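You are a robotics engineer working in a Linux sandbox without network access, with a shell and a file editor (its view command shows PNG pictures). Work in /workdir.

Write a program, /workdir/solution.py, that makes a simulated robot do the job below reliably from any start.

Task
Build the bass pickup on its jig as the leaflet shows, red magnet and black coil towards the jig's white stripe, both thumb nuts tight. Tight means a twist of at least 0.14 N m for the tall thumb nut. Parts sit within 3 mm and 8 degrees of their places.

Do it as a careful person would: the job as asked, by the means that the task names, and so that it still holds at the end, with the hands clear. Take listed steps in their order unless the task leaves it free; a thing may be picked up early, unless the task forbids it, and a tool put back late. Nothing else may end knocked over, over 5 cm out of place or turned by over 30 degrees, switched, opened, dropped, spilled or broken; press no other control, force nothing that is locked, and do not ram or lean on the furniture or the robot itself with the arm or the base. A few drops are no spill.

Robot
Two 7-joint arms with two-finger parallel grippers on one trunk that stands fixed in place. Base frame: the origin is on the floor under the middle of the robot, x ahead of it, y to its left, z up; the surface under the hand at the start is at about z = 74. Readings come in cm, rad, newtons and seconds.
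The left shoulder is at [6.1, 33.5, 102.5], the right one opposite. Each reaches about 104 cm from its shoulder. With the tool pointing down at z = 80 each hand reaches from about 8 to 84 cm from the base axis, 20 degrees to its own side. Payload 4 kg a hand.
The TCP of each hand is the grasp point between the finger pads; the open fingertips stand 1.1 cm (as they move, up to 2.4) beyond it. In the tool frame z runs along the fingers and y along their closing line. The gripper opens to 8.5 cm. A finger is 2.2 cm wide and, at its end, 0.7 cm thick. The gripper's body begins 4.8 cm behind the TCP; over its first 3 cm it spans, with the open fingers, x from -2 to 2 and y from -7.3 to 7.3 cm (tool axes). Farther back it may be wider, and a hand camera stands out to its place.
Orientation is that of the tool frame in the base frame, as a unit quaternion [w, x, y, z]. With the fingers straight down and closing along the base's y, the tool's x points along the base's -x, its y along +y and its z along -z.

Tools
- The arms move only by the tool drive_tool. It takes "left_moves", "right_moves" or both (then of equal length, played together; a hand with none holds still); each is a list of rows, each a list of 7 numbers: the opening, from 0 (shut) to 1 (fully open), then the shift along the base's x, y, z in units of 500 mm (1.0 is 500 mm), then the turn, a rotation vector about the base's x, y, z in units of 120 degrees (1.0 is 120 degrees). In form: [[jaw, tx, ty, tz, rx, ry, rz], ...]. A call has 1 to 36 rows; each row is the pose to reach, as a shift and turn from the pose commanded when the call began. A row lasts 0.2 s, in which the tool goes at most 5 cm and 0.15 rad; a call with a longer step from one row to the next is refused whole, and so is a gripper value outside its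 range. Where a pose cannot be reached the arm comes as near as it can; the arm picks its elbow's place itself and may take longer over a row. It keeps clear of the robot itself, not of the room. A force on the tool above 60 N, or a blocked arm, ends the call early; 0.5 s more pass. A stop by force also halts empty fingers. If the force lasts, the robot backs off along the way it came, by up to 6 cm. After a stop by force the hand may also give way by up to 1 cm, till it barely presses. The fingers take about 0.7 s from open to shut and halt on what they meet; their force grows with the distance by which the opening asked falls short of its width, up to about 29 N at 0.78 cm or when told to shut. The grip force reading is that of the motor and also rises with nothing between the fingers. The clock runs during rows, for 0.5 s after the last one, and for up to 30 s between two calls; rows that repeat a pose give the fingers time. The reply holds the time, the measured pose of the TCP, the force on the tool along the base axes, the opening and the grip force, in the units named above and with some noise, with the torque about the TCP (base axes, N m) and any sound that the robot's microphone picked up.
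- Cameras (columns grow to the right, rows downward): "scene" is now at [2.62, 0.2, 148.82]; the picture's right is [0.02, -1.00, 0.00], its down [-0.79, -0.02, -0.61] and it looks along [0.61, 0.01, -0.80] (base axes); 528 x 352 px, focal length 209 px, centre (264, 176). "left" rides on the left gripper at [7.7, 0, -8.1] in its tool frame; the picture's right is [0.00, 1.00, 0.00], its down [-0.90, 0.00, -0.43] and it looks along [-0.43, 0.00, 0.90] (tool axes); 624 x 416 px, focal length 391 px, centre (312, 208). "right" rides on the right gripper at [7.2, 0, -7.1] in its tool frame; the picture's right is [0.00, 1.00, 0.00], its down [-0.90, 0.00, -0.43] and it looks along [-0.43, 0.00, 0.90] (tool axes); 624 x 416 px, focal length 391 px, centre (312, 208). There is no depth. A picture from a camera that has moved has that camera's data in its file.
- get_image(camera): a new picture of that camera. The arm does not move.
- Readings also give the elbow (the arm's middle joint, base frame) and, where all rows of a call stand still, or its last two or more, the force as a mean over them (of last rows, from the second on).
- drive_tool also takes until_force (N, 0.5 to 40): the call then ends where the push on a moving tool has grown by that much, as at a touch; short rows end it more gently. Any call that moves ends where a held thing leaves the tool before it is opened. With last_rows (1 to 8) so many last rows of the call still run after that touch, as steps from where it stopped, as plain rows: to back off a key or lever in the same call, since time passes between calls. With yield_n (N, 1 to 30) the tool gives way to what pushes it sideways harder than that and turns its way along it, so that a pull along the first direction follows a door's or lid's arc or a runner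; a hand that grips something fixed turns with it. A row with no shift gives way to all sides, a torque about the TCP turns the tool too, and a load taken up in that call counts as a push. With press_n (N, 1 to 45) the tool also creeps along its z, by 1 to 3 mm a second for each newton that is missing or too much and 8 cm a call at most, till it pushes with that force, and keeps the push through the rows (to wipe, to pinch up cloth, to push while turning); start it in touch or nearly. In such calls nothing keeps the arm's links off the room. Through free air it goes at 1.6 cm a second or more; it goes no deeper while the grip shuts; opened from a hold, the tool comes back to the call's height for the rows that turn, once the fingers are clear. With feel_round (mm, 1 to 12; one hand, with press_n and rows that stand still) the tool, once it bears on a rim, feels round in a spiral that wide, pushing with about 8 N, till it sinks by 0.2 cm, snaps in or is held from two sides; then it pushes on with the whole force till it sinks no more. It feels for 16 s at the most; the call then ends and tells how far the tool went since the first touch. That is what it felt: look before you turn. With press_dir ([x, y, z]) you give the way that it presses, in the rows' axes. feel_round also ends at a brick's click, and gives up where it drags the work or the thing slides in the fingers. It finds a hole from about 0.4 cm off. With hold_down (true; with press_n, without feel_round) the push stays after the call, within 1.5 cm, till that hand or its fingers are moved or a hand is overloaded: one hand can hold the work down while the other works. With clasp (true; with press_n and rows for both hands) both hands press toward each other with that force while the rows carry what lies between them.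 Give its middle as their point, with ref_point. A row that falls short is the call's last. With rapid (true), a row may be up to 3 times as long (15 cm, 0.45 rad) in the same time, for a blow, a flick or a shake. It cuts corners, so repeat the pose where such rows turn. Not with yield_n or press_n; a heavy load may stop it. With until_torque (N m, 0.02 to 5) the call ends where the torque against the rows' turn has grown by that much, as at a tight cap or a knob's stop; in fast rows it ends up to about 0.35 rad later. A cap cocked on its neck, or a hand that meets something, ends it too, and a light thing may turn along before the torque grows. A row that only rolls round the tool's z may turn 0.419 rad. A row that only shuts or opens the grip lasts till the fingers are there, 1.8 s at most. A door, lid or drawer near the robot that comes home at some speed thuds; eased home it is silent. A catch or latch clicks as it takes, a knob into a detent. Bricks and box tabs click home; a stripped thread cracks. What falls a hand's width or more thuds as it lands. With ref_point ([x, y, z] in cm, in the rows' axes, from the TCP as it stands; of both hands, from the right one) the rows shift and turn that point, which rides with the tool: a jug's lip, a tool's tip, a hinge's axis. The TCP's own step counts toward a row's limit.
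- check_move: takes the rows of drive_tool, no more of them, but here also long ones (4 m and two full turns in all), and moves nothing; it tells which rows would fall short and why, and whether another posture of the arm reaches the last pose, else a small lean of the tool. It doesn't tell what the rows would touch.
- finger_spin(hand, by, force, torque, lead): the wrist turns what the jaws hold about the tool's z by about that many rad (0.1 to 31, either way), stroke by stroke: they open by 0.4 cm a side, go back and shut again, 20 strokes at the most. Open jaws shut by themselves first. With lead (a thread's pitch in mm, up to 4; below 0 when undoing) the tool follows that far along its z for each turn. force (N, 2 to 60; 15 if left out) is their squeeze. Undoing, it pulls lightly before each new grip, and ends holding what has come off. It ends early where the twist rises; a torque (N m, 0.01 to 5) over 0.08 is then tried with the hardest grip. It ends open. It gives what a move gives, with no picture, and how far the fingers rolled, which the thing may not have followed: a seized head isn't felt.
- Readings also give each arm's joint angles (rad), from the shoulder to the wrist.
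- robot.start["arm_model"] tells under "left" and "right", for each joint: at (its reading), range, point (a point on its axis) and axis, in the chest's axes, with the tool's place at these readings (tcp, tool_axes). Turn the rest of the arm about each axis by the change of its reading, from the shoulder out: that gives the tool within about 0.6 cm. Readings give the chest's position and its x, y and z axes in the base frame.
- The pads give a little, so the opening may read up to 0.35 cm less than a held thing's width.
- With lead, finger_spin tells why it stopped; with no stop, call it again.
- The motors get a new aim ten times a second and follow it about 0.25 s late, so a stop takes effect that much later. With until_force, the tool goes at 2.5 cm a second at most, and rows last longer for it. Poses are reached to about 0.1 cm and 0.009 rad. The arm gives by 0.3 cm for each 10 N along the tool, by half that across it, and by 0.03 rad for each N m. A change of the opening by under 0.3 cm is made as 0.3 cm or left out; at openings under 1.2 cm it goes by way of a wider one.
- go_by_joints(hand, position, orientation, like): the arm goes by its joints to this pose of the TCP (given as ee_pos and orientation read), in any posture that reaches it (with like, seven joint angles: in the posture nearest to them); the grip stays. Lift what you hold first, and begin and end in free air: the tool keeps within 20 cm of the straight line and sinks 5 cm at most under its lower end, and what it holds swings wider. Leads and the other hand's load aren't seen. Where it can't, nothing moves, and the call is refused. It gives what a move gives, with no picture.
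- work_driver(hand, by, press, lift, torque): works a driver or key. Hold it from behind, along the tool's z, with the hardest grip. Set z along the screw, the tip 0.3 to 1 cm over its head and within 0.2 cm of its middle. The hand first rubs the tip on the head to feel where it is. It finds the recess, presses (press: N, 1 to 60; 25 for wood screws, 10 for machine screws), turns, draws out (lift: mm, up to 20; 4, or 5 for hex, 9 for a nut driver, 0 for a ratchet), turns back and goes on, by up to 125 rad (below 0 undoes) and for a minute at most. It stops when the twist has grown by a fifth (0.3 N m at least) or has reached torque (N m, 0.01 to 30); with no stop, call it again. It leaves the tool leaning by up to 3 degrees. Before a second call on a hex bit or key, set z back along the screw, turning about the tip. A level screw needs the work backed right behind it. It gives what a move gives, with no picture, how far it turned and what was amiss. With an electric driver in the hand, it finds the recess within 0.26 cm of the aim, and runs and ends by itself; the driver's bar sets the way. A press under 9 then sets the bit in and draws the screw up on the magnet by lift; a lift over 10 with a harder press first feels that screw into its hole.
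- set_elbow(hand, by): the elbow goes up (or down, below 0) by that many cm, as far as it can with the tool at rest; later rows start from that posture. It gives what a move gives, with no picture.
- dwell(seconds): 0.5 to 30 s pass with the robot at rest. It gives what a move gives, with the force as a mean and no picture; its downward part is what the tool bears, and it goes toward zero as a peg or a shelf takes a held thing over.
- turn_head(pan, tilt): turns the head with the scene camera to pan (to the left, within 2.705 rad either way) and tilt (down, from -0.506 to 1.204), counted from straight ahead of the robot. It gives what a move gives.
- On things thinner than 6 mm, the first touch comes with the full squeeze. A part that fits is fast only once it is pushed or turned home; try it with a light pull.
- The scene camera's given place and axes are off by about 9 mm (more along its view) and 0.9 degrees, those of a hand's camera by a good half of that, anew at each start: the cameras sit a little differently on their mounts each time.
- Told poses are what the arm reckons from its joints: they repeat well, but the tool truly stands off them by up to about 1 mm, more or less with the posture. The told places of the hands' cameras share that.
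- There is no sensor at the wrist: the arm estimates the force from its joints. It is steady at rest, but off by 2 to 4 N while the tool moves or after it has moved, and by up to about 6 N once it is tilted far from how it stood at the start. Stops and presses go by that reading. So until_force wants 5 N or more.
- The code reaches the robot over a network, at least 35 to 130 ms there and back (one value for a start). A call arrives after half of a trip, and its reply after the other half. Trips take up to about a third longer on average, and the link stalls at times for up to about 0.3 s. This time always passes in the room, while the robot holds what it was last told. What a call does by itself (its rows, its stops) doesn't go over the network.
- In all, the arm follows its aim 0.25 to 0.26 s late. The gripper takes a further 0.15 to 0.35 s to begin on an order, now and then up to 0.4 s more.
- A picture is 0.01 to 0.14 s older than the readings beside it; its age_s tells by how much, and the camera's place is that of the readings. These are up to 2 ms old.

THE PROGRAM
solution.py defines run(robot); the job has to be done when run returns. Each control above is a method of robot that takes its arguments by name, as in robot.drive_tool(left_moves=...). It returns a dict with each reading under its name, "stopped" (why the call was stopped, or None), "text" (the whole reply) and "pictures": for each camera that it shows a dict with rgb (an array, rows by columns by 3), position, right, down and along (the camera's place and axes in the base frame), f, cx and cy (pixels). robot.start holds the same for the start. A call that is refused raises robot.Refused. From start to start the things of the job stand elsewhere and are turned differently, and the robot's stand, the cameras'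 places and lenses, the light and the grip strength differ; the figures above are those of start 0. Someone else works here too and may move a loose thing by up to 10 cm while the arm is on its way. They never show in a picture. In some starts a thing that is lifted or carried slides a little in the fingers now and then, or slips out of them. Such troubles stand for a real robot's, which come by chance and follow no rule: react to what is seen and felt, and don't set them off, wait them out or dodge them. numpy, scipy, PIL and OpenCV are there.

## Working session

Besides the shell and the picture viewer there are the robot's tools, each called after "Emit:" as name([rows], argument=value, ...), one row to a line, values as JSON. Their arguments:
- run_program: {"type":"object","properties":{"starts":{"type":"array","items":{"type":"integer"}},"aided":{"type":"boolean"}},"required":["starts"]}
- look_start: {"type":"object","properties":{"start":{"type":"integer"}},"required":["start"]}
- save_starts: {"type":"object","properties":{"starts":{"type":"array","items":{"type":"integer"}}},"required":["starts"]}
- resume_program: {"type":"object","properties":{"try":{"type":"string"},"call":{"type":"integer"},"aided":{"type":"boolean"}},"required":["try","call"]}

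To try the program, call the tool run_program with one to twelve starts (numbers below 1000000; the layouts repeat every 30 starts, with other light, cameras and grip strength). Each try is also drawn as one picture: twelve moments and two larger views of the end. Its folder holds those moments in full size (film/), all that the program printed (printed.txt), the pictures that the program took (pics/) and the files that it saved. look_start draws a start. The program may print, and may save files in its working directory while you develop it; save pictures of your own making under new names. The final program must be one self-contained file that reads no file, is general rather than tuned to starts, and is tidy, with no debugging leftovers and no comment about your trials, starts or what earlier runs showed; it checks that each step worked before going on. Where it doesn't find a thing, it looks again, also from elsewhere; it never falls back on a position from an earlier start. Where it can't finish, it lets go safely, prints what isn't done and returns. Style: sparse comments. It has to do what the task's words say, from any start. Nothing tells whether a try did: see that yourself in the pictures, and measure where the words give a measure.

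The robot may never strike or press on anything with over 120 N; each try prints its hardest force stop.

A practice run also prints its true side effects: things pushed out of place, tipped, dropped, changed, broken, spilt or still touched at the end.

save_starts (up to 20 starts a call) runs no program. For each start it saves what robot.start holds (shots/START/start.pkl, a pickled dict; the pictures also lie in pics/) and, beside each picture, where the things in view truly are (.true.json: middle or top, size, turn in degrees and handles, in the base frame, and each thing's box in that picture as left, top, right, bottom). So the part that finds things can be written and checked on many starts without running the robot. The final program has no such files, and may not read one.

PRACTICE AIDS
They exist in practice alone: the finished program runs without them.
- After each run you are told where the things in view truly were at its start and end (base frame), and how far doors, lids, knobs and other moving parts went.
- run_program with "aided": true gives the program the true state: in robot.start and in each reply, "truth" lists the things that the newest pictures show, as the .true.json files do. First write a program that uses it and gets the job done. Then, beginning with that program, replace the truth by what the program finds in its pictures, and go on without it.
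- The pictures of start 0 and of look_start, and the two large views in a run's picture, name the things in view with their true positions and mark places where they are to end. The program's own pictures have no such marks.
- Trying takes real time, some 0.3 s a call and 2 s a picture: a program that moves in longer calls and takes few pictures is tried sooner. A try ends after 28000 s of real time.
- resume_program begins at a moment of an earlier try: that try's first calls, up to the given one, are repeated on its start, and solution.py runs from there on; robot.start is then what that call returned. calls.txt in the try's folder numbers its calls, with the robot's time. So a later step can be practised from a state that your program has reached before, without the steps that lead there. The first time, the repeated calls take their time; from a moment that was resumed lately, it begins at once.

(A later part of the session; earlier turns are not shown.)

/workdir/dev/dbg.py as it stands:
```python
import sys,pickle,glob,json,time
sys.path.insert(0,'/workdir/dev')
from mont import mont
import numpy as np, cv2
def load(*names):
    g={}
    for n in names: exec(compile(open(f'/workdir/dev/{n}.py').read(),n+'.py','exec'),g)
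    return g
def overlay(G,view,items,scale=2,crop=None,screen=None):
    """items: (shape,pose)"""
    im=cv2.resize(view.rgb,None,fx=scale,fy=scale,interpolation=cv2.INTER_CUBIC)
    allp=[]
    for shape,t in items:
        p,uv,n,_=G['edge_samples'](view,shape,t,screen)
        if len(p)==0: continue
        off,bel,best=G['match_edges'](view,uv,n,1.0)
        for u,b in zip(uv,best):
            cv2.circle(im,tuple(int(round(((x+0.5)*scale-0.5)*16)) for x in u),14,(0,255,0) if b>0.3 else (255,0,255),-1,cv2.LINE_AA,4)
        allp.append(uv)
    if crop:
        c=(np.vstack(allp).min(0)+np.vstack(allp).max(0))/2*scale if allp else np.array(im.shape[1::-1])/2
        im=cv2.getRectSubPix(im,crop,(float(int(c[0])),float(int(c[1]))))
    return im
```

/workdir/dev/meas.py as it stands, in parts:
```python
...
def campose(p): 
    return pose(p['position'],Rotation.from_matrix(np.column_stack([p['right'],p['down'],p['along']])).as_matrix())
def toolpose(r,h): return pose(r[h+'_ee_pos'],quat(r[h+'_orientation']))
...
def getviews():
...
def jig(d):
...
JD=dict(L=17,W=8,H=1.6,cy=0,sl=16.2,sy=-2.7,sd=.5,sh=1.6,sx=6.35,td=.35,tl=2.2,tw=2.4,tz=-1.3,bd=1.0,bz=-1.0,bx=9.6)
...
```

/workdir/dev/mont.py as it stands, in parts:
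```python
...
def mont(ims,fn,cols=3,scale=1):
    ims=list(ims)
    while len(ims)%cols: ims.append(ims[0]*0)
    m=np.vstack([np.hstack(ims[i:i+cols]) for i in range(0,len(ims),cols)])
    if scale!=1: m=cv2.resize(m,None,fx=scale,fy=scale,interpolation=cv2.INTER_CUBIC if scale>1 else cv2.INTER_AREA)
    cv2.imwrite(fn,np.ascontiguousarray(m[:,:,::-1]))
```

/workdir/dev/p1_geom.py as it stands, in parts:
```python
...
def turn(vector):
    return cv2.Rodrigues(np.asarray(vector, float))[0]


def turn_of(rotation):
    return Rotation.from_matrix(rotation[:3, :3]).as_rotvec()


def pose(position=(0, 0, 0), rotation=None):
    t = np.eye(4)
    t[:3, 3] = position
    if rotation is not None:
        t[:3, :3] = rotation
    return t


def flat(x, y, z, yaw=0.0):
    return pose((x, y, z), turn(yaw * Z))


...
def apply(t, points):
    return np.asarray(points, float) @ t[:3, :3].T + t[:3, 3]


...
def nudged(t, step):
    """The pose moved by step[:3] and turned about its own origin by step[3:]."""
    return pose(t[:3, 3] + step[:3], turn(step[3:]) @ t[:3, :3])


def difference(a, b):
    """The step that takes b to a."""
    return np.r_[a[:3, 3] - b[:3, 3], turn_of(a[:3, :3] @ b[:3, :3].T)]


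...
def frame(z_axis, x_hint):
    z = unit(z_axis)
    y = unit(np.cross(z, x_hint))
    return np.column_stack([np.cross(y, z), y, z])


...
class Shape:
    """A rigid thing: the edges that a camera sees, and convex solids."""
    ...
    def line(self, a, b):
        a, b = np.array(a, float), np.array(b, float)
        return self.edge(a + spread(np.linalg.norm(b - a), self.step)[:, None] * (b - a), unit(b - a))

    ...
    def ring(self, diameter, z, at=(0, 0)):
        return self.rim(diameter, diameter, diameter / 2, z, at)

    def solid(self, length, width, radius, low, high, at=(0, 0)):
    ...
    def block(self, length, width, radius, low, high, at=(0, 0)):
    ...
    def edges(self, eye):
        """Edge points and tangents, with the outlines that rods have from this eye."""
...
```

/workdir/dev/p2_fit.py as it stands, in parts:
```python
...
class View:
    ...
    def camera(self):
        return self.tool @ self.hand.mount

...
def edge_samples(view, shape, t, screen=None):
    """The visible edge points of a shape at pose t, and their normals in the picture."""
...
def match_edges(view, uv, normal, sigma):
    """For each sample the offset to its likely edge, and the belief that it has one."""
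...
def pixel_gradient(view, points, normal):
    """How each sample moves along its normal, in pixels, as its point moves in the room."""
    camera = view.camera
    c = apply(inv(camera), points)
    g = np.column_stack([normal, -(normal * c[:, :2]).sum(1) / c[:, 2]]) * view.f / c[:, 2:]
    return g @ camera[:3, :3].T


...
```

View /tmp/a.png

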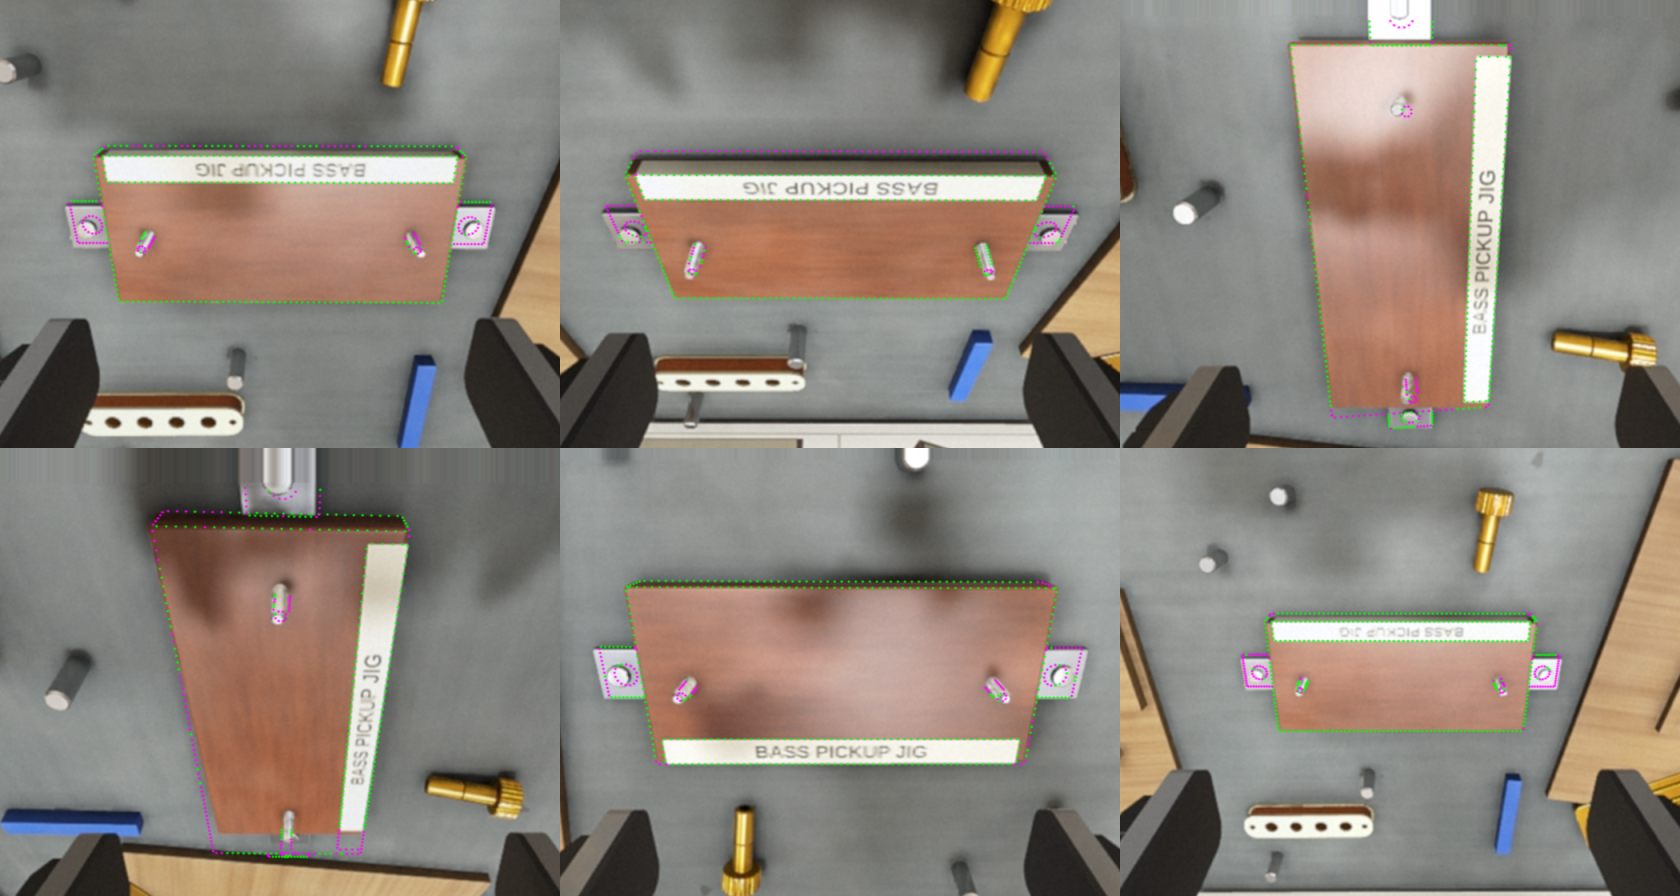

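```bash
cd /workdir/dev; cat > /tmp/t.py <<'E'
import sys; sys.path.insert(0,'/workdir/dev')
from meas import *
cal=pickle.load(open('/workdir/runs/007_start1/cal.pkl','rb'))
for r in cal:
    h=list(r['pictures'])[0]; T=toolpose(r['read'],h); C=campose(r['pictures'][h])
    m=inv(T)@C
    print(h,m[:3,3].round(3),turn_of(m).round(4),'world resid',(C[:3,3]-apply(T,[7.7,0,-8.05])).round(3), T[:3,3], r['read'][h+'_orientation'])
E
python3 /tmp/t.py
```

```text
right [ 7.714 -0.085 -8.065] [-0.3487 -0.3485  1.5421] world resid [-0.014 -0.085  0.015] [ 40.02 -32.06  84.89] [0.001, 0.001, 1.0, 0.0]
right [ 7.714 -0.085 -8.065] [-0.3487 -0.3485  1.5421] world resid [-0.014 -0.085  0.015] [ 40.02 -32.06  84.89] [0.001, 0.001, 1.0, 0.0]
right [ 7.714 -0.085 -8.065] [-0.3488 -0.3485  1.5421] world resid [-0.014 -0.085  0.015] [ 40.02 -32.06  84.89] [0.001, 0.001, 1.0, 0.0]
right [ 7.714 -0.085 -8.065] [-0.3488 -0.3485  1.5421] world resid [-0.014 -0.085  0.015] [ 40.02 -32.06  84.89] [0.001, 0.001, 1.0, 0.0]
right [ 7.714 -0.085 -8.065] [-0.3487 -0.3484  1.5421] world resid [-0.014 -0.085  0.015] [ 40.02 -32.06  84.89] [0.001, 0.001, 1.0, 0.0]
right [ 7.757 -0.09  -8.008] [-0.3496 -0.35    1.5417] world resid [-0.057 -0.09  -0.042] [ 53.27 -10.96  88.33] [-0.006, 0.0, 1.0, 0.0]
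right [ 7.665 -0.088 -7.992] [-0.3495 -0.3491  1.5429] world resid [ 0.012 -0.088 -0.067] [ 58.04 -11.02  86.23] [-0.178, 0.001, 0.984, 0.004]
right [ 7.773 -0.057 -8.049] [-0.3485 -0.3496  1.5434] world resid [-0.069 -0.057 -0.025] [ 50.47 -10.98  85.34] [0.166, 0.0, 0.986, -0.002]
right [ 7.803 -0.018 -7.998] [-0.3498 -0.3497  1.5436] world resid [-0.06  -0.086 -0.05 ] [ 55.26 -11.4   84.62] [-0.007, -0.383, 0.924, -0.002]
right [ 7.776  0.088 -8.016] [-0.348  -0.3502  1.5428] world resid [-0.088 -0.076 -0.033] [ 55.46 -12.26  86.49] [-0.002, -0.706, 0.708, -0.002]
right [ 7.743  0.039 -7.989] [-0.3491 -0.3487  1.5425] world resid [-0.039 -0.062 -0.042] [55.43 -8.89 90.25] [-0.125, -0.695, 0.696, -0.129]
right [ 7.828  0.042 -8.057] [-0.3486 -0.348   1.5426] world resid [-0.041 -0.124 -0.035] [ 55.58 -15.95  85.3 ] [-0.117, 0.7, -0.695, -0.12]
right [ 7.724  0.057 -8.027] [-0.3496 -0.3472  1.5406] world resid [-0.023 -0.057 -0.023] [ 56.39 -12.01  86.42] [0.0, 0.923, -0.384, 0.003]
right [ 7.651  0.065 -8.024] [-0.3492 -0.347   1.5426] world resid [-0.049 -0.065 -0.027] [ 56.85 -10.95  86.43] [0.0, 1.0, -0.001, 0.005]
right [ 7.75   0.04  -8.034] [-0.348  -0.3487  1.5421] world resid [-0.04  -0.05  -0.016] [ 55.48 -16.59  95.55] [0.003, 0.708, -0.706, 0.004]
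right [ 7.744 -0.079 -7.998] [-0.3489 -0.3483  1.5419] world resid [-0.045 -0.079 -0.051] [ 49.95 -10.96  95.55] [-0.004, 0.001, 1.0, 0.001]
left [ 7.825 -0.09  -8.078] [-0.349  -0.3484  1.5418] world resid [-0.125 -0.09   0.029] [ 53.83 -10.95  87.28] [-0.004, 0.0, 1.0, 0.0]
left [ 7.816 -0.081 -7.993] [-0.3498 -0.3513  1.5421] world resid [-0.125 -0.081 -0.03 ] [ 56.36 -10.97  85.99] [-0.111, -0.001, 0.994, 0.002]
left [ 7.827 -0.077 -8.077] [-0.3482 -0.35    1.5424] world resid [-0.129 -0.077 -0.016] [ 51.23 -11.07  84.47] [0.168, 0.0, 0.986, -0.002]
left [ 7.703 -0.155 -8.057] [-0.3494 -0.3503  1.5419] world resid [-0.111 -0.108  0.007] [ 55.56 -10.97  83.57] [-0.004, 0.383, 0.924, 0.001]
left [ 7.672 -0.181 -8.043] [-0.3508 -0.3498  1.5415] world resid [-0.151 -0.103 -0.007] [ 55.48 -10.6   84.49] [-0.005, 0.534, 0.846, 0.004]
left [ 7.672 -0.181 -8.053] [-0.3509 -0.3497  1.5414] world resid [-0.151 -0.103  0.003] [ 55.48 -10.6   84.49] [-0.005, 0.534, 0.846, 0.004]
left [ 7.669 -0.169 -8.059] [-0.3501 -0.3484  1.542 ] world resid [-0.141 -0.099  0.009] [ 55.52 -10.39  84.42] [0.004, 0.541, 0.841, -0.002]
left [ 7.669 -0.169 -8.059] [-0.35   -0.3484  1.5421] world resid [-0.141 -0.099  0.009] [ 55.52 -10.39  84.41] [0.004, 0.541, 0.841, -0.002]
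left [ 7.669 -0.169 -8.059] [-0.35   -0.3484  1.5421] world resid [-0.141 -0.099  0.009] [ 55.52 -10.39  84.41] [0.004, 0.541, 0.841, -0.002]
left [ 7.661 -0.175 -8.069] [-0.3494 -0.3484  1.5421] world resid [-0.144 -0.107  0.019] [ 55.53 -10.3   84.51] [0.004, 0.545, 0.839, -0.002]
left [ 7.801 -0.092 -8.052] [-0.3491 -0.3487  1.5419] world resid [-0.101 -0.092  0.003] [ 50.37 -10.98  94.57] [-0.005, 0.0, 1.0, -0.002]
```

```bash
cd /workdir/dev; cat >> meas.py <<'E'
def joint(groups,hands,sigmas,fixed=(),mount_sd=(.6,.012),view_sd=0.04,verbose=True,view_rot=0.0005):
    """groups: list of dict(make,dims,pose,views,doubt). numeric joint fit of dims, poses, mounts, per-view offsets"""
    views=[]
    for g in groups:
        for v in g['views']:
            if v not in views: views.append(v)
    for v in views:
        if not hasattr(v,'tool0'): v.tool0=v.tool.copy()
    idx={}; n=0
    def alloc(k,m):
        nonlocal n
        idx[k]=slice(n,n+m); n+=m
    for h in hands: alloc(h,6)
    for i,v in enumerate(views): alloc(('v',id(v)),6)
    for i,g in enumerate(groups):
        alloc(('p',i),6); g.setdefault('p0',g['pose'].copy()); g.setdefault('d0',dict(g['dims']))
        for k in g['dims']:
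            if ('d',id(g['dims']),k) not in idx: alloc(('d',id(g['dims']),k),1)
    for sigma in sigmas:
        Hh=np.zeros((n,n)); b=np.zeros(n); res=[]
        def pri(sl,sd,val):
            w=1/np.square(sd)*np.ones(sl.stop-sl.start); Hh[sl,sl]+=np.diag(w); b[sl]+=w*val
        for h in hands: pri(idx[h],np.repeat(mount_sd,3),difference(getattr(hands[h],'prior',hands[h].told),hands[h].mount))
        for v in views: pri(idx['v',id(v)],np.repeat([view_sd,view_rot],3),difference(v.tool0,v.tool))
        for i,g in enumerate(groups):
            pri(idx['p',i],np.array(g['doubt']),difference(g['p0'],g['pose']))
            d=g['dims']; s=g['make'](d); alt={}
            for k in d:
                pri(idx['d',id(d),k],1e-4 if k in g.get('fixed',()) else 0.3,g['d0'][k]-d[k]); alt[k]=g['make']({**d,k:d[k]+1e-5})
            t=g['pose']
            for v in g['views']:
                pts,uv,nrm,_=edge_samples(v,s,t,g.get('screen'))
                if len(pts)<5: continue
                e=apply(inv(t),v.camera[:3,3]); allp=apply(t,s.edges(e)[0])
                sel=np.array([np.argmin(np.abs(allp-p).sum(1)) for p in pts])
                off,bel,best=match_edges(v,uv,nrm,sigma); gr=pixel_gradient(v,pts,nrm)
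                J=np.zeros((len(pts),n)); R=v.tool[:3,:3]
                J[:,idx['p',i]]=np.hstack([gr,np.cross(pts-t[:3,3],gr)])
                J[:,idx[v.side]]=-np.hstack([gr@R,np.cross(pts-v.camera[:3,3],gr)@R])
                J[:,idx['v',id(v)]]=-np.hstack([gr,np.cross(pts-v.tool[:3,3],gr)])
                for k in d:
                    q=apply(t,alt[k].edges(e)[0])
                    if len(q)==len(allp): J[:,idx['d',id(d),k].start]=((q-allp)[sel]*gr).sum(1)/1e-5
                w=bel/(0.8+0.5*sigma)**2
                Hh+=J.T@(J*w[:,None]); b+=J.T@(w*off); res.append((np.sqrt((bel*off**2).sum()/bel.sum()),best.mean()))
        x=np.linalg.solve(Hh,b)
        for h in hands: hands[h].mount=nudged(hands[h].mount,x[idx[h]])
        for v in views: v.tool=nudged(v.tool,x[idx['v',id(v)]])
        done=set()
        for i,g in enumerate(groups):
            g['pose']=nudged(g['pose'],x[idx['p',i]])
            if id(g['dims']) not in done:
                done.add(id(g['dims']))
                for k in g['dims']: g['dims'][k]+=x[idx['d',id(g['dims']),k]][0]
    if verbose:
        print('rms,score',np.mean(res,0).round(3))
        for h in hands: print(h,'mount off',difference(hands[h].mount,hands[h].told).round(4))
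        print('view offs sd',np.std([difference(v.tool,v.tool0) for v in views],0).round(4))
        for g in groups: print(g['pose'][:3,3].round(3),np.degrees(turn_of(g['pose'])).round(2),{k:round(float(x),3) for k,x in g['dims'].items()})
E
sed -i "/^if __name__/,/mont(ims/d" meas.py
cat > m1.py <<'E'
from meas import *
hands,V=getviews()
cal=pickle.load(open('/workdir/runs/007_start1/cal.pkl','rb'))
for mode in ('told','read'):
  for h in SIDES: hands[h].told=pose([7.7,0,-8.05],hands[h].told[:3,:3]); hands[h].mount=hands[h].told.copy()
  for v,r in zip(V,cal):
    T=campose(r['pictures'][v.side])@inv(hands[v.side].told)
    if mode=='read': T[:3,3]=r['read'][v.side+'_ee_pos']
    v.tool=T; v.tool0=T.copy()
  vs=[v for v in V if v.name=='cal']; vs=vs[:16]+vs[-1:]
  g=dict(make=jig,dims=dict(JD,H=1.2,sh=1.8),pose=flat(56.2,-11.1,75.6,-np.pi/2),views=vs,doubt=[2,2,2,.002,.002,.1],fixed=JD)
  joint([g],hands,(14,12,12,10,9,8,7,6,5,4),view_sd=.002,verbose=False)
  g['fixed']=()
  joint([g],hands,(4,4,3,3,3,2,2,1.5,1.5,1,1,1,.8,.8),view_sd=.1)
  for v in vs: print(v.side,difference(v.tool,v.tool0)[:3].round(3),end='; ')
  print()
mont([overlay(G,v,[(jig(g['dims']),g['pose'])],2,(800,560)) for v in (vs[2],vs[4],vs[13],vs[14])],'/tmp/a.png',2)
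E
python3 m1.py
```

```text
left [ 7.672 -0.169 -8.059] [0.07  0.042 0.022]
right [ 7.734 -0.068 -8.031] [0.044 0.067 0.029]Traceback (most recent call last):
  File "/workdir/dev/m1.py", line 14, in <module>
    joint([g],hands,(4,4,3,3,3,2,2,1.5,1.5,1,1,1,.8,.8),view_sd=.1)
    ~~~~~^^^^^^^^^^^^^^^^^^^^^^^^^^^^^^^^^^^^^^^^^^^^^^^^^^^^^^^^^^
  File "/workdir/dev/meas.py", line 58, in joint
    d=g['dims']; s=g['make'](d); alt={}
                   ~~~~~~~~~^^^
  File "/workdir/dev/meas.py", line 28, in jig
    s.rod(d['sd'],0,d['sh']-0.3,(k*d['sx'],0)).ring(d['td'],d['sh'],(k*d['sx'],0))
    ~~~~~~~~~~~~~~~~~~~~~~~~~~~~~~~~~~~~~~~~~~~~~~~^^^^^^^^^^^^^^^^^^^^^^^^^^^^^^^
  File "p1_geom.py", line 127, in ring
    return self.rim(diameter, diameter, diameter / 2, z, at)
           ~~~~~~~~^^^^^^^^^^^^^^^^^^^^^^^^^^^^^^^^^^^^^^^^^
  File "p1_geom.py", line 124, in rim
    return self.edge(points + (*at, z), tangents)
                     ~~~~~~~^~~~~~~~~~
ValueError: operands could not be broadcast together with shapes (0,) (3,) 
```

View /tmp/a.png

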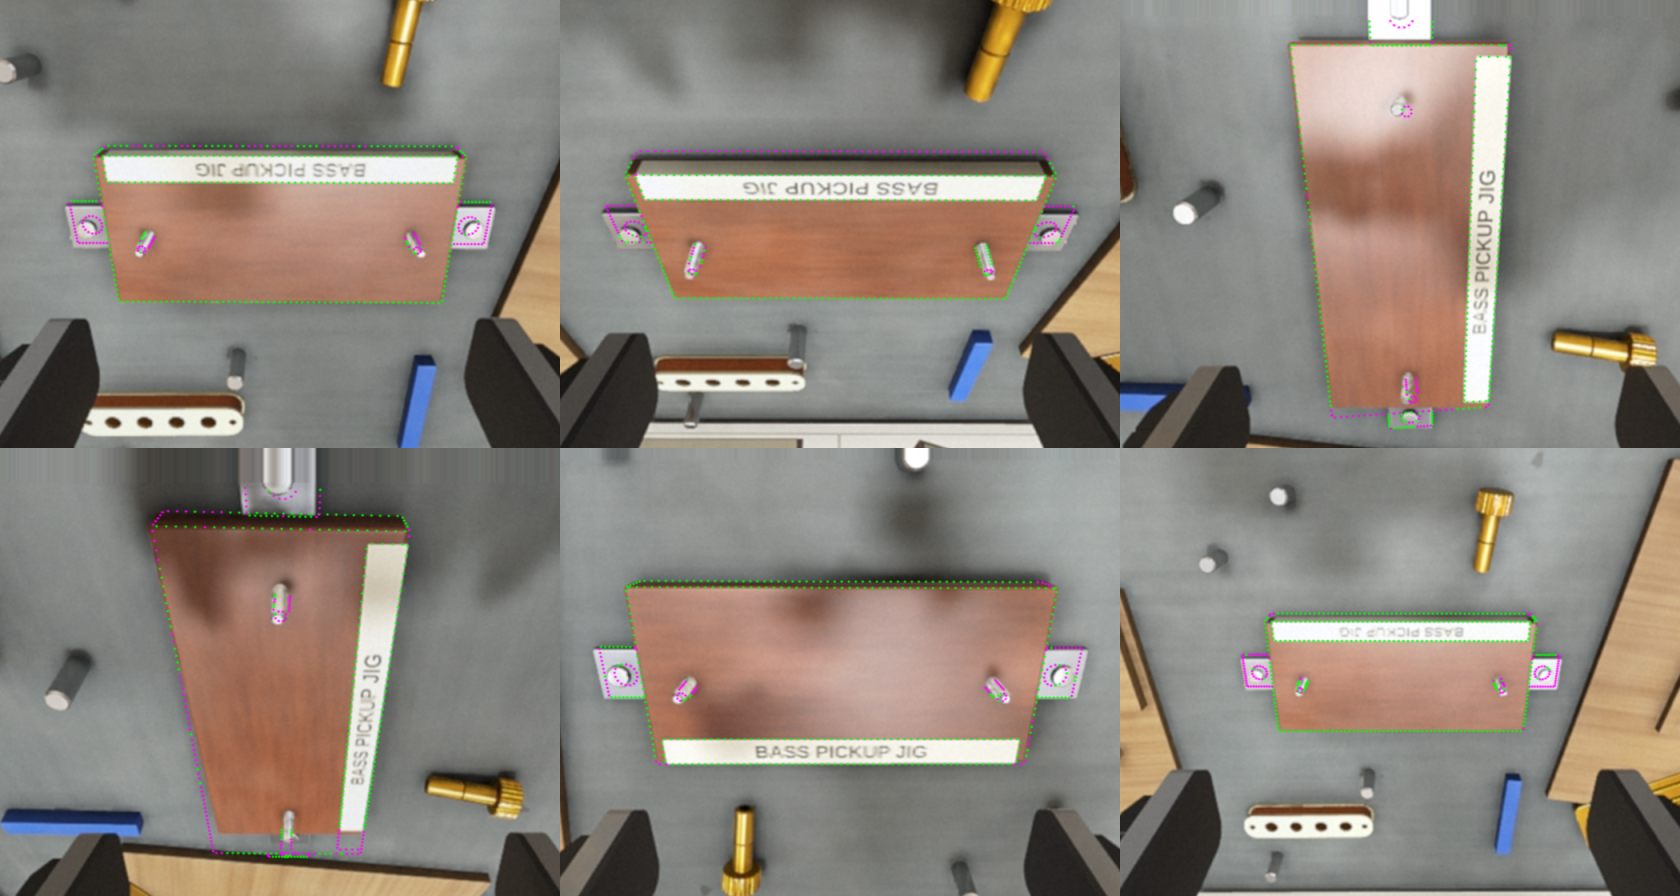

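```bash
cd /workdir/dev; python3 - <<'E'
s=open('m1.py').read()
s=s.replace("""  g['fixed']=()
  joint([g],hands,(4,4,3,3,3,2,2,1.5,1.5,1,1,1,.8,.8),view_sd=.1)""","""  g['fixed']=('td','sd','bd','sh')
  joint([g],hands,(4,4,3,3,3,2,2,1.5,1.5),view_sd=.1,verbose=False)
  g['fixed']=()
  joint([g],hands,(1.5,1.5,1.2,1,1,1,1,.8,.8,.8),view_sd=.1)""")
open('m1.py','w').write(s)
E
python3 m1.py
```

```text
left [ 7.672 -0.169 -8.059] [0.07  0.042 0.022]
right [ 7.734 -0.068 -8.031] [0.044 0.067 0.029]
rms,score [0.389 0.704]
left mount off [-2.272e-01 -4.288e-01 -3.105e-01 -1.600e-03 -4.000e-03 -2.000e-04]
right mount off [-0.3966 -0.1008  0.9444 -0.003  -0.0028 -0.0051]
view offs sd [0.0256 0.0438 0.0361 0.0001 0.0001 0.0001]
[ 56.571 -11.091  75.053] [-8.00e-02  9.00e-02 -8.99e+01] {'L': 16.867, 'W': 7.98, 'H': 0.896, 'cy': -0.059, 'sl': 16.102, 'sy': -2.781, 'sd': 0.489, 'sh': 1.809, 'sx': 6.422, 'td': 0.311, 'tl': 2.255, 'tw': 2.327, 'tz': -0.871, 'bd': 0.855, 'bz': -0.569, 'bx': 9.72}
right [ 0.002 -0.007 -0.031]; right [-0.017  0.001  0.004]; right [-0.034 -0.016 -0.017]; right [-0.036 -0.005  0.011]; right [ 0.001 -0.043  0.028]; right [0.006 0.032 0.069]; right [-0.024  0.142 -0.088]; right [ 0.019 -0.031  0.031]; right [-0.046 -0.014 -0.041]; right [-0.001  0.004  0.028]; right [ 0.01  -0.04   0.007]; left [ 0.017 -0.015 -0.012]; left [ 0.048 -0.041 -0.001]; left [ 0.007 -0.025 -0.043]; left [ 0.002  0.037 -0.001]; left [0.05  0.045 0.012]; left [-0.006 -0.023  0.044]; 
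rms,score [0.388 0.704]
left mount off [-1.838e-01 -4.645e-01 -4.160e-01 -1.700e-03 -4.100e-03 -4.000e-04]
right mount off [-0.4067 -0.1083  0.87   -0.003  -0.0028 -0.0052]
view offs sd [0.0199 0.0336 0.0385 0.0001 0.0001 0.0001]
[ 56.627 -11.008  75.169] [-8.000e-02  9.000e-02 -8.989e+01] {'L': 16.861, 'W': 7.977, 'H': 0.895, 'cy': -0.06, 'sl': 16.097, 'sy': -2.78, 'sd': 0.489, 'sh': 1.808, 'sx': 6.419, 'td': 0.311, 'tl': 2.255, 'tw': 2.326, 'tz': -0.871, 'bd': 0.855, 'bz': -0.569, 'bx': 9.716}
right [ 0.004 -0.009 -0.029]; right [ 0.022 -0.    -0.018]; right [-0.026  0.002 -0.003]; right [-0.038 -0.01   0.004]; right [-0.019 -0.04   0.032]; right [0.018 0.019 0.069]; right [-0.017  0.119 -0.093]; right [ 0.039 -0.034  0.04 ]; right [-0.023 -0.013 -0.04 ]; right [0.014 0.021 0.043]; right [ 0.013 -0.026 -0.014]; left [-0.013  0.011  0.009]; left [ 0.012 -0.021 -0.027]; left [ 0.013 -0.004 -0.039]; left [-0.001 -0.005  0.012]; left [ 0.012 -0.006  0.015]; left [-0.01  -0.003  0.041]; 
```

View /tmp/a.png

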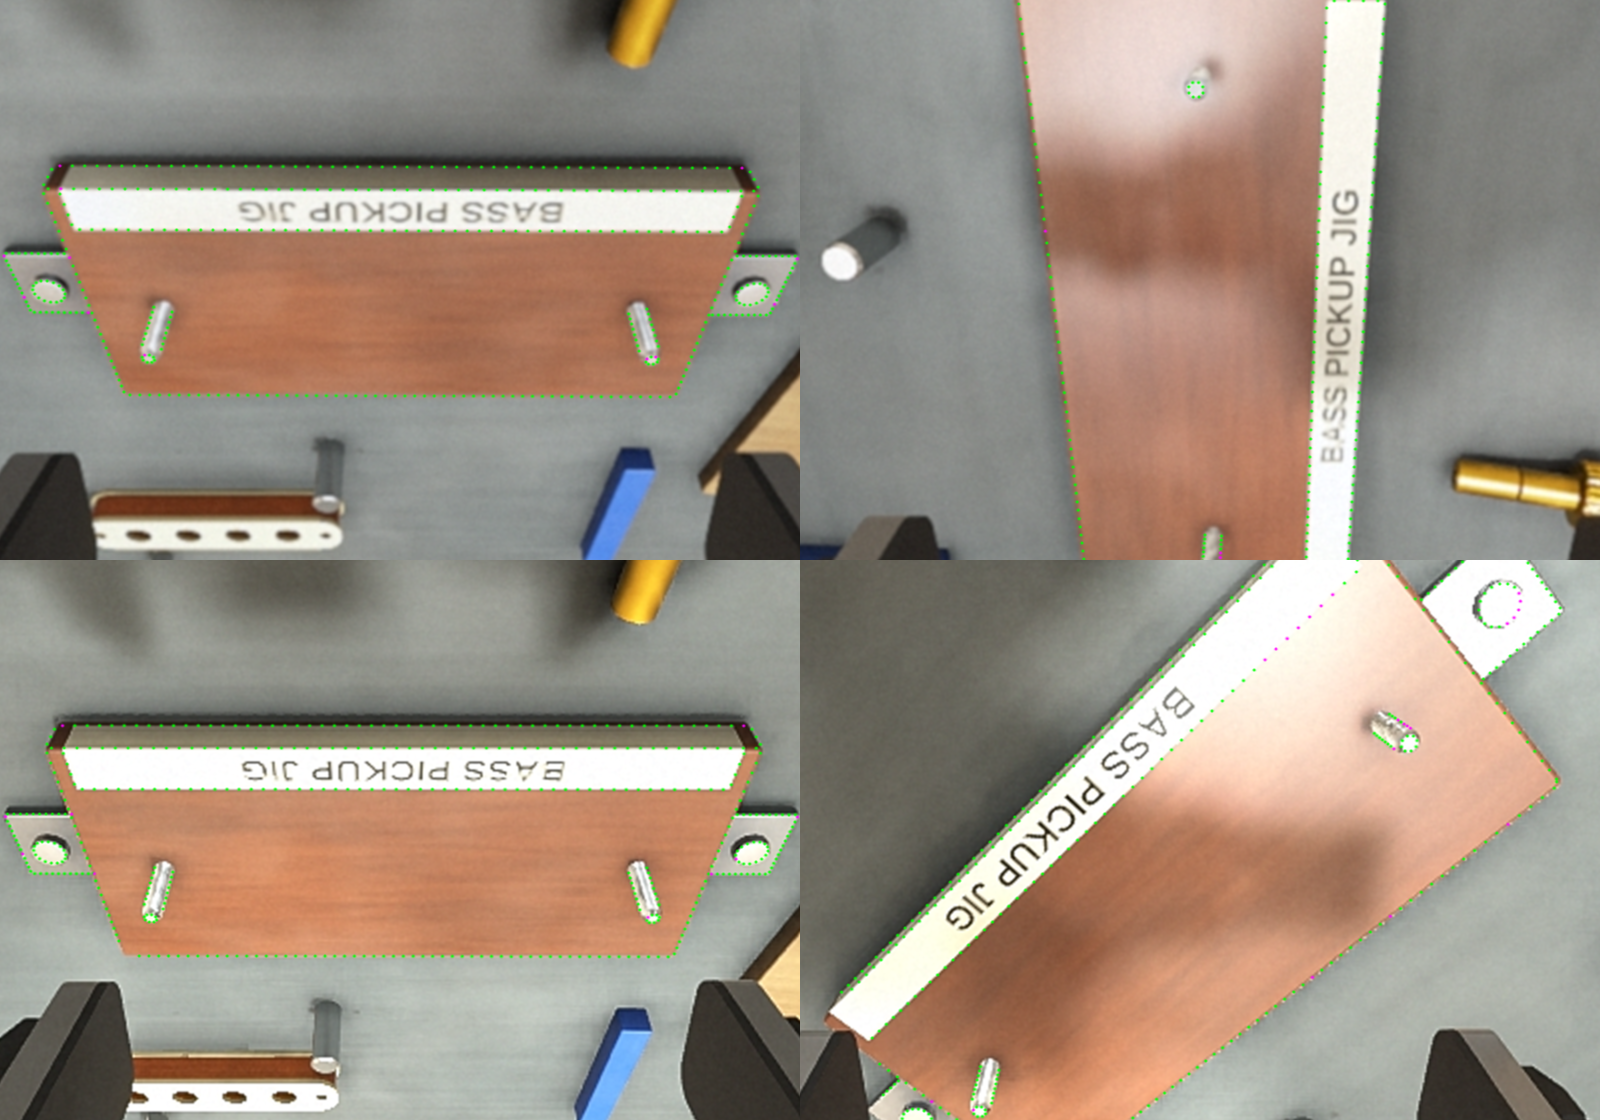

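```bash
cd /workdir/dev; cat > m2.py <<'E'
from meas import *
hands,V=getviews()
cal=pickle.load(open('/workdir/runs/007_start1/cal.pkl','rb'))
for h in SIDES: hands[h].told=pose([7.7,0,-8.05],hands[h].told[:3,:3])
hands['left'].mount=nudged(hands['left'].told,np.array([-.18,-.46,-.42,-.0017,-.004,0])); hands['right'].mount=nudged(hands['right'].told,np.array([-.41,-.11,.87,-.003,-.003,-.005]))
o=pickle.load(open('/workdir/runs/006_start1/parts.pkl','rb'))
for v,r in zip(V,cal+o):
    T=campose(r['pictures'][v.side])@inv(hands[v.side].told)
    T[:3,3]+=[.05,.07,.03] if v.side=='right' else [.13,.09,0]
    if v.name in('cal','jaw'): T[:3,3]=r['read'][v.side+'_ee_pos']
    v.tool=T; v.tool0=T.copy()
def jig(d):
    s=Shape().solid(17,8,0,-1.2,-.04).rim(d['L'],d['W'],0,d['ez'])
    for y,z in ((d['sy'],d['sz']),(d['sf'],d['sz']),(d['sf'],d['sb'])): s.line((-d['sl']/2,y,z),(d['sl']/2,y,z))
    for k in (-1,1):
        s.line((k*d['sl']/2,d['sf'],d['sz']),(k*d['sl']/2,d['sy'],d['sz']))
        s.rod(d['sd'],0,d['sh']-0.3,(k*d['sx'],0)).ring(d['td'],d['sh'],(k*d['sx'],0))
        s.rim(d['tl'],d['tw'],0,d['tz'],(k*d['tx'],0)).ring(d['bd'],d['bz'],(k*d['bx'],0))
    return s
JD=dict(L=16.9,W=7.9,ez=-.03,sl=16.15,sy=-2.72,sf=-4.0,sz=0.02,sb=-.9,sd=.5,sh=1.8,sx=6.4,td=.32,tl=2.4,tx=9.5,tw=2.35,tz=-.9,bd=.88,bz=-.57,bx=9.7)
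def plate(d):
    s=Shape().block(d['L'],d['W'],d['r'],0,d['t'])
    for k in (-1,1):
        s.ring(d['hd'],d['t'],(k*d['hx'],0))
        for j in (-1,1):
            s.rod(d['pd'],d['t'],2.9,(k*d['px'],j*d['py']))
    return s
PD=dict(L=14.4,W=5,r=.6,t=.2,hd=.62,hx=6.4,pd=.4,px=4.3,py=1.17)
def cover(d):
    s=Shape().block(d['L'],d['W'],0,d['b'],d['H'])
    for k in (-1,1):
        s.rim(d['tl'],d['tw'],.25,d['tz'],(k*d['tx'],0)).ring(d['hd'],d['tz'],(k*d['hx'],0))
        for j in range(4): s.ring(d['D'],d['H'],((j-1.5)*d['dx'],k*d['dy']))
    return s
CD=dict(L=10.5,W=5,b=0,H=3.3,tl=2.1,tw=1.8,tz=.15,tx=6.1,hd=.65,hx=6.4,D=1.14,dx=1.9,dy=1.17)
def coil(d):
    s=Shape().solid(9.5,1.8,.85,0,1.3).block(d['L'],d['W'],d['r'],d['H']-d['t'],d['H']).block(d['L'],d['W'],d['r'],0,d['t'])
    for k in (-1,1): s.ring(d['hd'],d['H'],(k*d['hx'],0))
    for j in range(4): s.ring(d['D'],d['H'],((j-1.5)*d['dx'],0))
    return s
KD=dict(L=9.8,W=2.1,r=.95,H=1.4,t=.15,hd=.47,hx=4.3,D=1.08,dx=1.9)
def nut(d):
    s=Shape().rod(d['D'],d['hb'],d['H']).rod(d['d'],0,d['hb']).ring(d['D'],d['H']).ring(d['D'],d['hb']).ring(d['d'],0).ring(d['d'],d['g'])
    return s
ND=dict(D=1.95,hb=3.4,H=4.6,d=.9,g=1.75)
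def pole(d): return Shape().rod(d['D'],0,d['H']-.1).ring(d['t'],d['H'])
OD=dict(D=1.0,H=2.4,t=.85)
def mag(d): return Shape().block(d['L'],d['W'],0,0,d['H'])
N=lambda n:[v for v in V if v.name==n]
r=np.radians
vs=N('cal'); vs=vs[:16]+vs[-1:]
gj=dict(make=jig,dims=JD,pose=flat(56.6,-11.0,75.2,-np.pi/2),views=vs+N('jig'),doubt=[2,2,.001,.001,.001,.1],fixed=JD)
joint([gj],hands,(3,3,2,2,1.5,1),view_sd=.01,verbose=False); gj['fixed']=('tl',)
joint([gj],hands,(1.5,1.2,1,1,1,.8,.8,.8),view_sd=.03)
D=[1,1,1,.1,.1,.1]
cp=flat(42.6,13.4,76.2,r(-140))@pose((0,0,0),turn([0,r(6),0]))@pose((0,0,-1.65))
gs=[dict(make=plate,dims=PD,pose=flat(67.1,9.8,74.8,r(114)),views=N('plate')),
 dict(make=cover,dims=CD,pose=cp,views=N('cover')),
 dict(make=coil,dims=KD,pose=flat(72.1,-13.4,74,r(92)),views=N('cream')[1:]),
 dict(make=coil,dims=KD,pose=flat(70.1,-38,74.8,r(84)),views=N('black')),
 dict(make=nut,dims=ND,pose=pose([47.2,-5.9,74.8],frame([-.99,-.05,.14],Z))@pose((0,0,-2.3)),views=N('nut')),
 dict(make=pole,dims=OD,pose=flat(48.8,-22,74),views=N('pole')),
 dict(make=mag,dims=dict(L=7.4,W=1.1,H=1.0),pose=flat(68.8,-2.7,74,r(-2)),views=N('plate')[1:3]+N('plate')[5:]),]
for g in gs:
    f=fit(g['make'](g['dims']),g['pose'],g['views'],D,COARSE); g['pose']=f.pose; g['doubt']=D; print(g['make'].__name__,f.score)
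gs[0]['fixed']=('L',)
joint([gj]+gs,hands,(2,1.5,1.5,1.2,1,1,1,.8,.8,.8),view_sd=.04)
pickle.dump({h:hands[h].mount for h in hands},open('/tmp/mount1.pkl','wb'))
mont([overlay(G,g['views'][i],[(g['make'](g['dims']),g['pose'])],2,(640,420)) for g,i in ((gs[0],2),(gs[0],5),(gs[1],2),(gs[2],1),(gs[3],1),(gs[4],5))],'/tmp/a.png',3)
E
python3 m2.py
```

```text
left [ 7.672 -0.169 -8.059] [0.07  0.042 0.022]
right [ 7.734 -0.068 -8.031] [0.044 0.067 0.029]
rms,score [0.401 0.73 ]
left mount off [-0.2321 -0.4712 -0.3266 -0.0024 -0.0037  0.0017]
right mount off [-0.4129 -0.0479  0.9641 -0.0017 -0.0036 -0.0022]
view offs sd [0.0196 0.0207 0.02   0.0001 0.0001 0.0002]
[ 56.594 -11.016  75.2  ] [-5.000e-02  7.000e-02 -9.003e+01] {'L': 16.9, 'W': 7.99, 'ez': -0.089, 'sl': 16.026, 'sy': -2.738, 'sf': -4.006, 'sz': -0.054, 'sb': -0.941, 'sd': 0.494, 'sh': 1.779, 'sx': 6.383, 'td': 0.308, 'tl': 2.4, 'tx': 9.423, 'tw': 2.323, 'tz': -0.878, 'bd': 0.865, 'bz': -0.586, 'bx': 9.672}
plate 0.6598683215972221
cover 0.6148168439752745
coil 0.4144047900043316
coil 0.5484407376025078
nut 0.4333200206930665
pole 0.508082509290965
mag 0.7290559618239015
rms,score [0.404 0.715]
left mount off [-0.1953 -0.4642 -0.3013 -0.0024 -0.0046  0.001 ]
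right mount off [-0.4234 -0.0653  0.9607 -0.0021 -0.003  -0.003 ]
view offs sd [0.027  0.0223 0.0236 0.0001 0.0001 0.0001]
[ 56.595 -11.013  75.2  ] [-4.000e-02  7.000e-02 -8.998e+01] {'L': 16.9, 'W': 7.995, 'ez': -0.107, 'sl': 16.15, 'sy': -2.72, 'sf': -4.008, 'sz': -0.081, 'sb': -0.961, 'sd': 0.494, 'sh': 1.765, 'sx': 6.385, 'td': 0.309, 'tl': 2.4, 'tx': 9.429, 'tw': 2.323, 'tz': -0.897, 'bd': 0.864, 'bz': -0.603, 'bx': 9.675}
[67.133  9.78  74.86 ] [0.0000e+00 8.0000e-02 1.1446e+02] {'L': 14.4, 'W': 4.991, 'r': 0.608, 't': -0.001, 'hd': 0.603, 'hx': 6.414, 'pd': 0.375, 'px': 4.309, 'py': 1.154}
[42.815 13.339 74.507] [   7.05   -3.8  -139.91] {'L': 10.576, 'W': 4.987, 'b': -0.004, 'H': 3.27, 'tl': 2.104, 'tw': 1.783, 'tz': 0.184, 'tx': 6.108, 'hd': 0.68, 'hx': 6.4, 'D': 1.1, 'dx': 1.901, 'dy': 1.15}
[ 72.191 -13.441  73.984] [-0.52 -0.67 91.87] {'L': 9.815, 'W': 2.171, 'r': 0.955, 'H': 1.346, 't': 0.005, 'hd': 0.411, 'hx': 4.305, 'D': 0.95, 'dx': 1.901}
[ 70.087 -38.025  74.732] [-2.000e-02  9.000e-02  8.382e+01] {'L': 9.815, 'W': 2.171, 'r': 0.955, 'H': 1.346, 't': 0.005, 'hd': 0.411, 'hx': 4.305, 'D': 0.95, 'dx': 1.901}
[49.5   -6.19  74.416] [ -5.16 -82.43  -3.89] {'D': 1.946, 'hb': 3.488, 'H': 4.565, 'd': 0.922, 'g': 1.825}
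[ 49.287 -21.97   73.901] [  0.59 -12.14   0.08] {'D': 0.914, 'H': 2.4, 't': 0.851}
[68.785 -2.742 73.894] [-1.54  0.   -1.85] {'L': 7.38, 'W': 1.067, 'H': 0.96}
```

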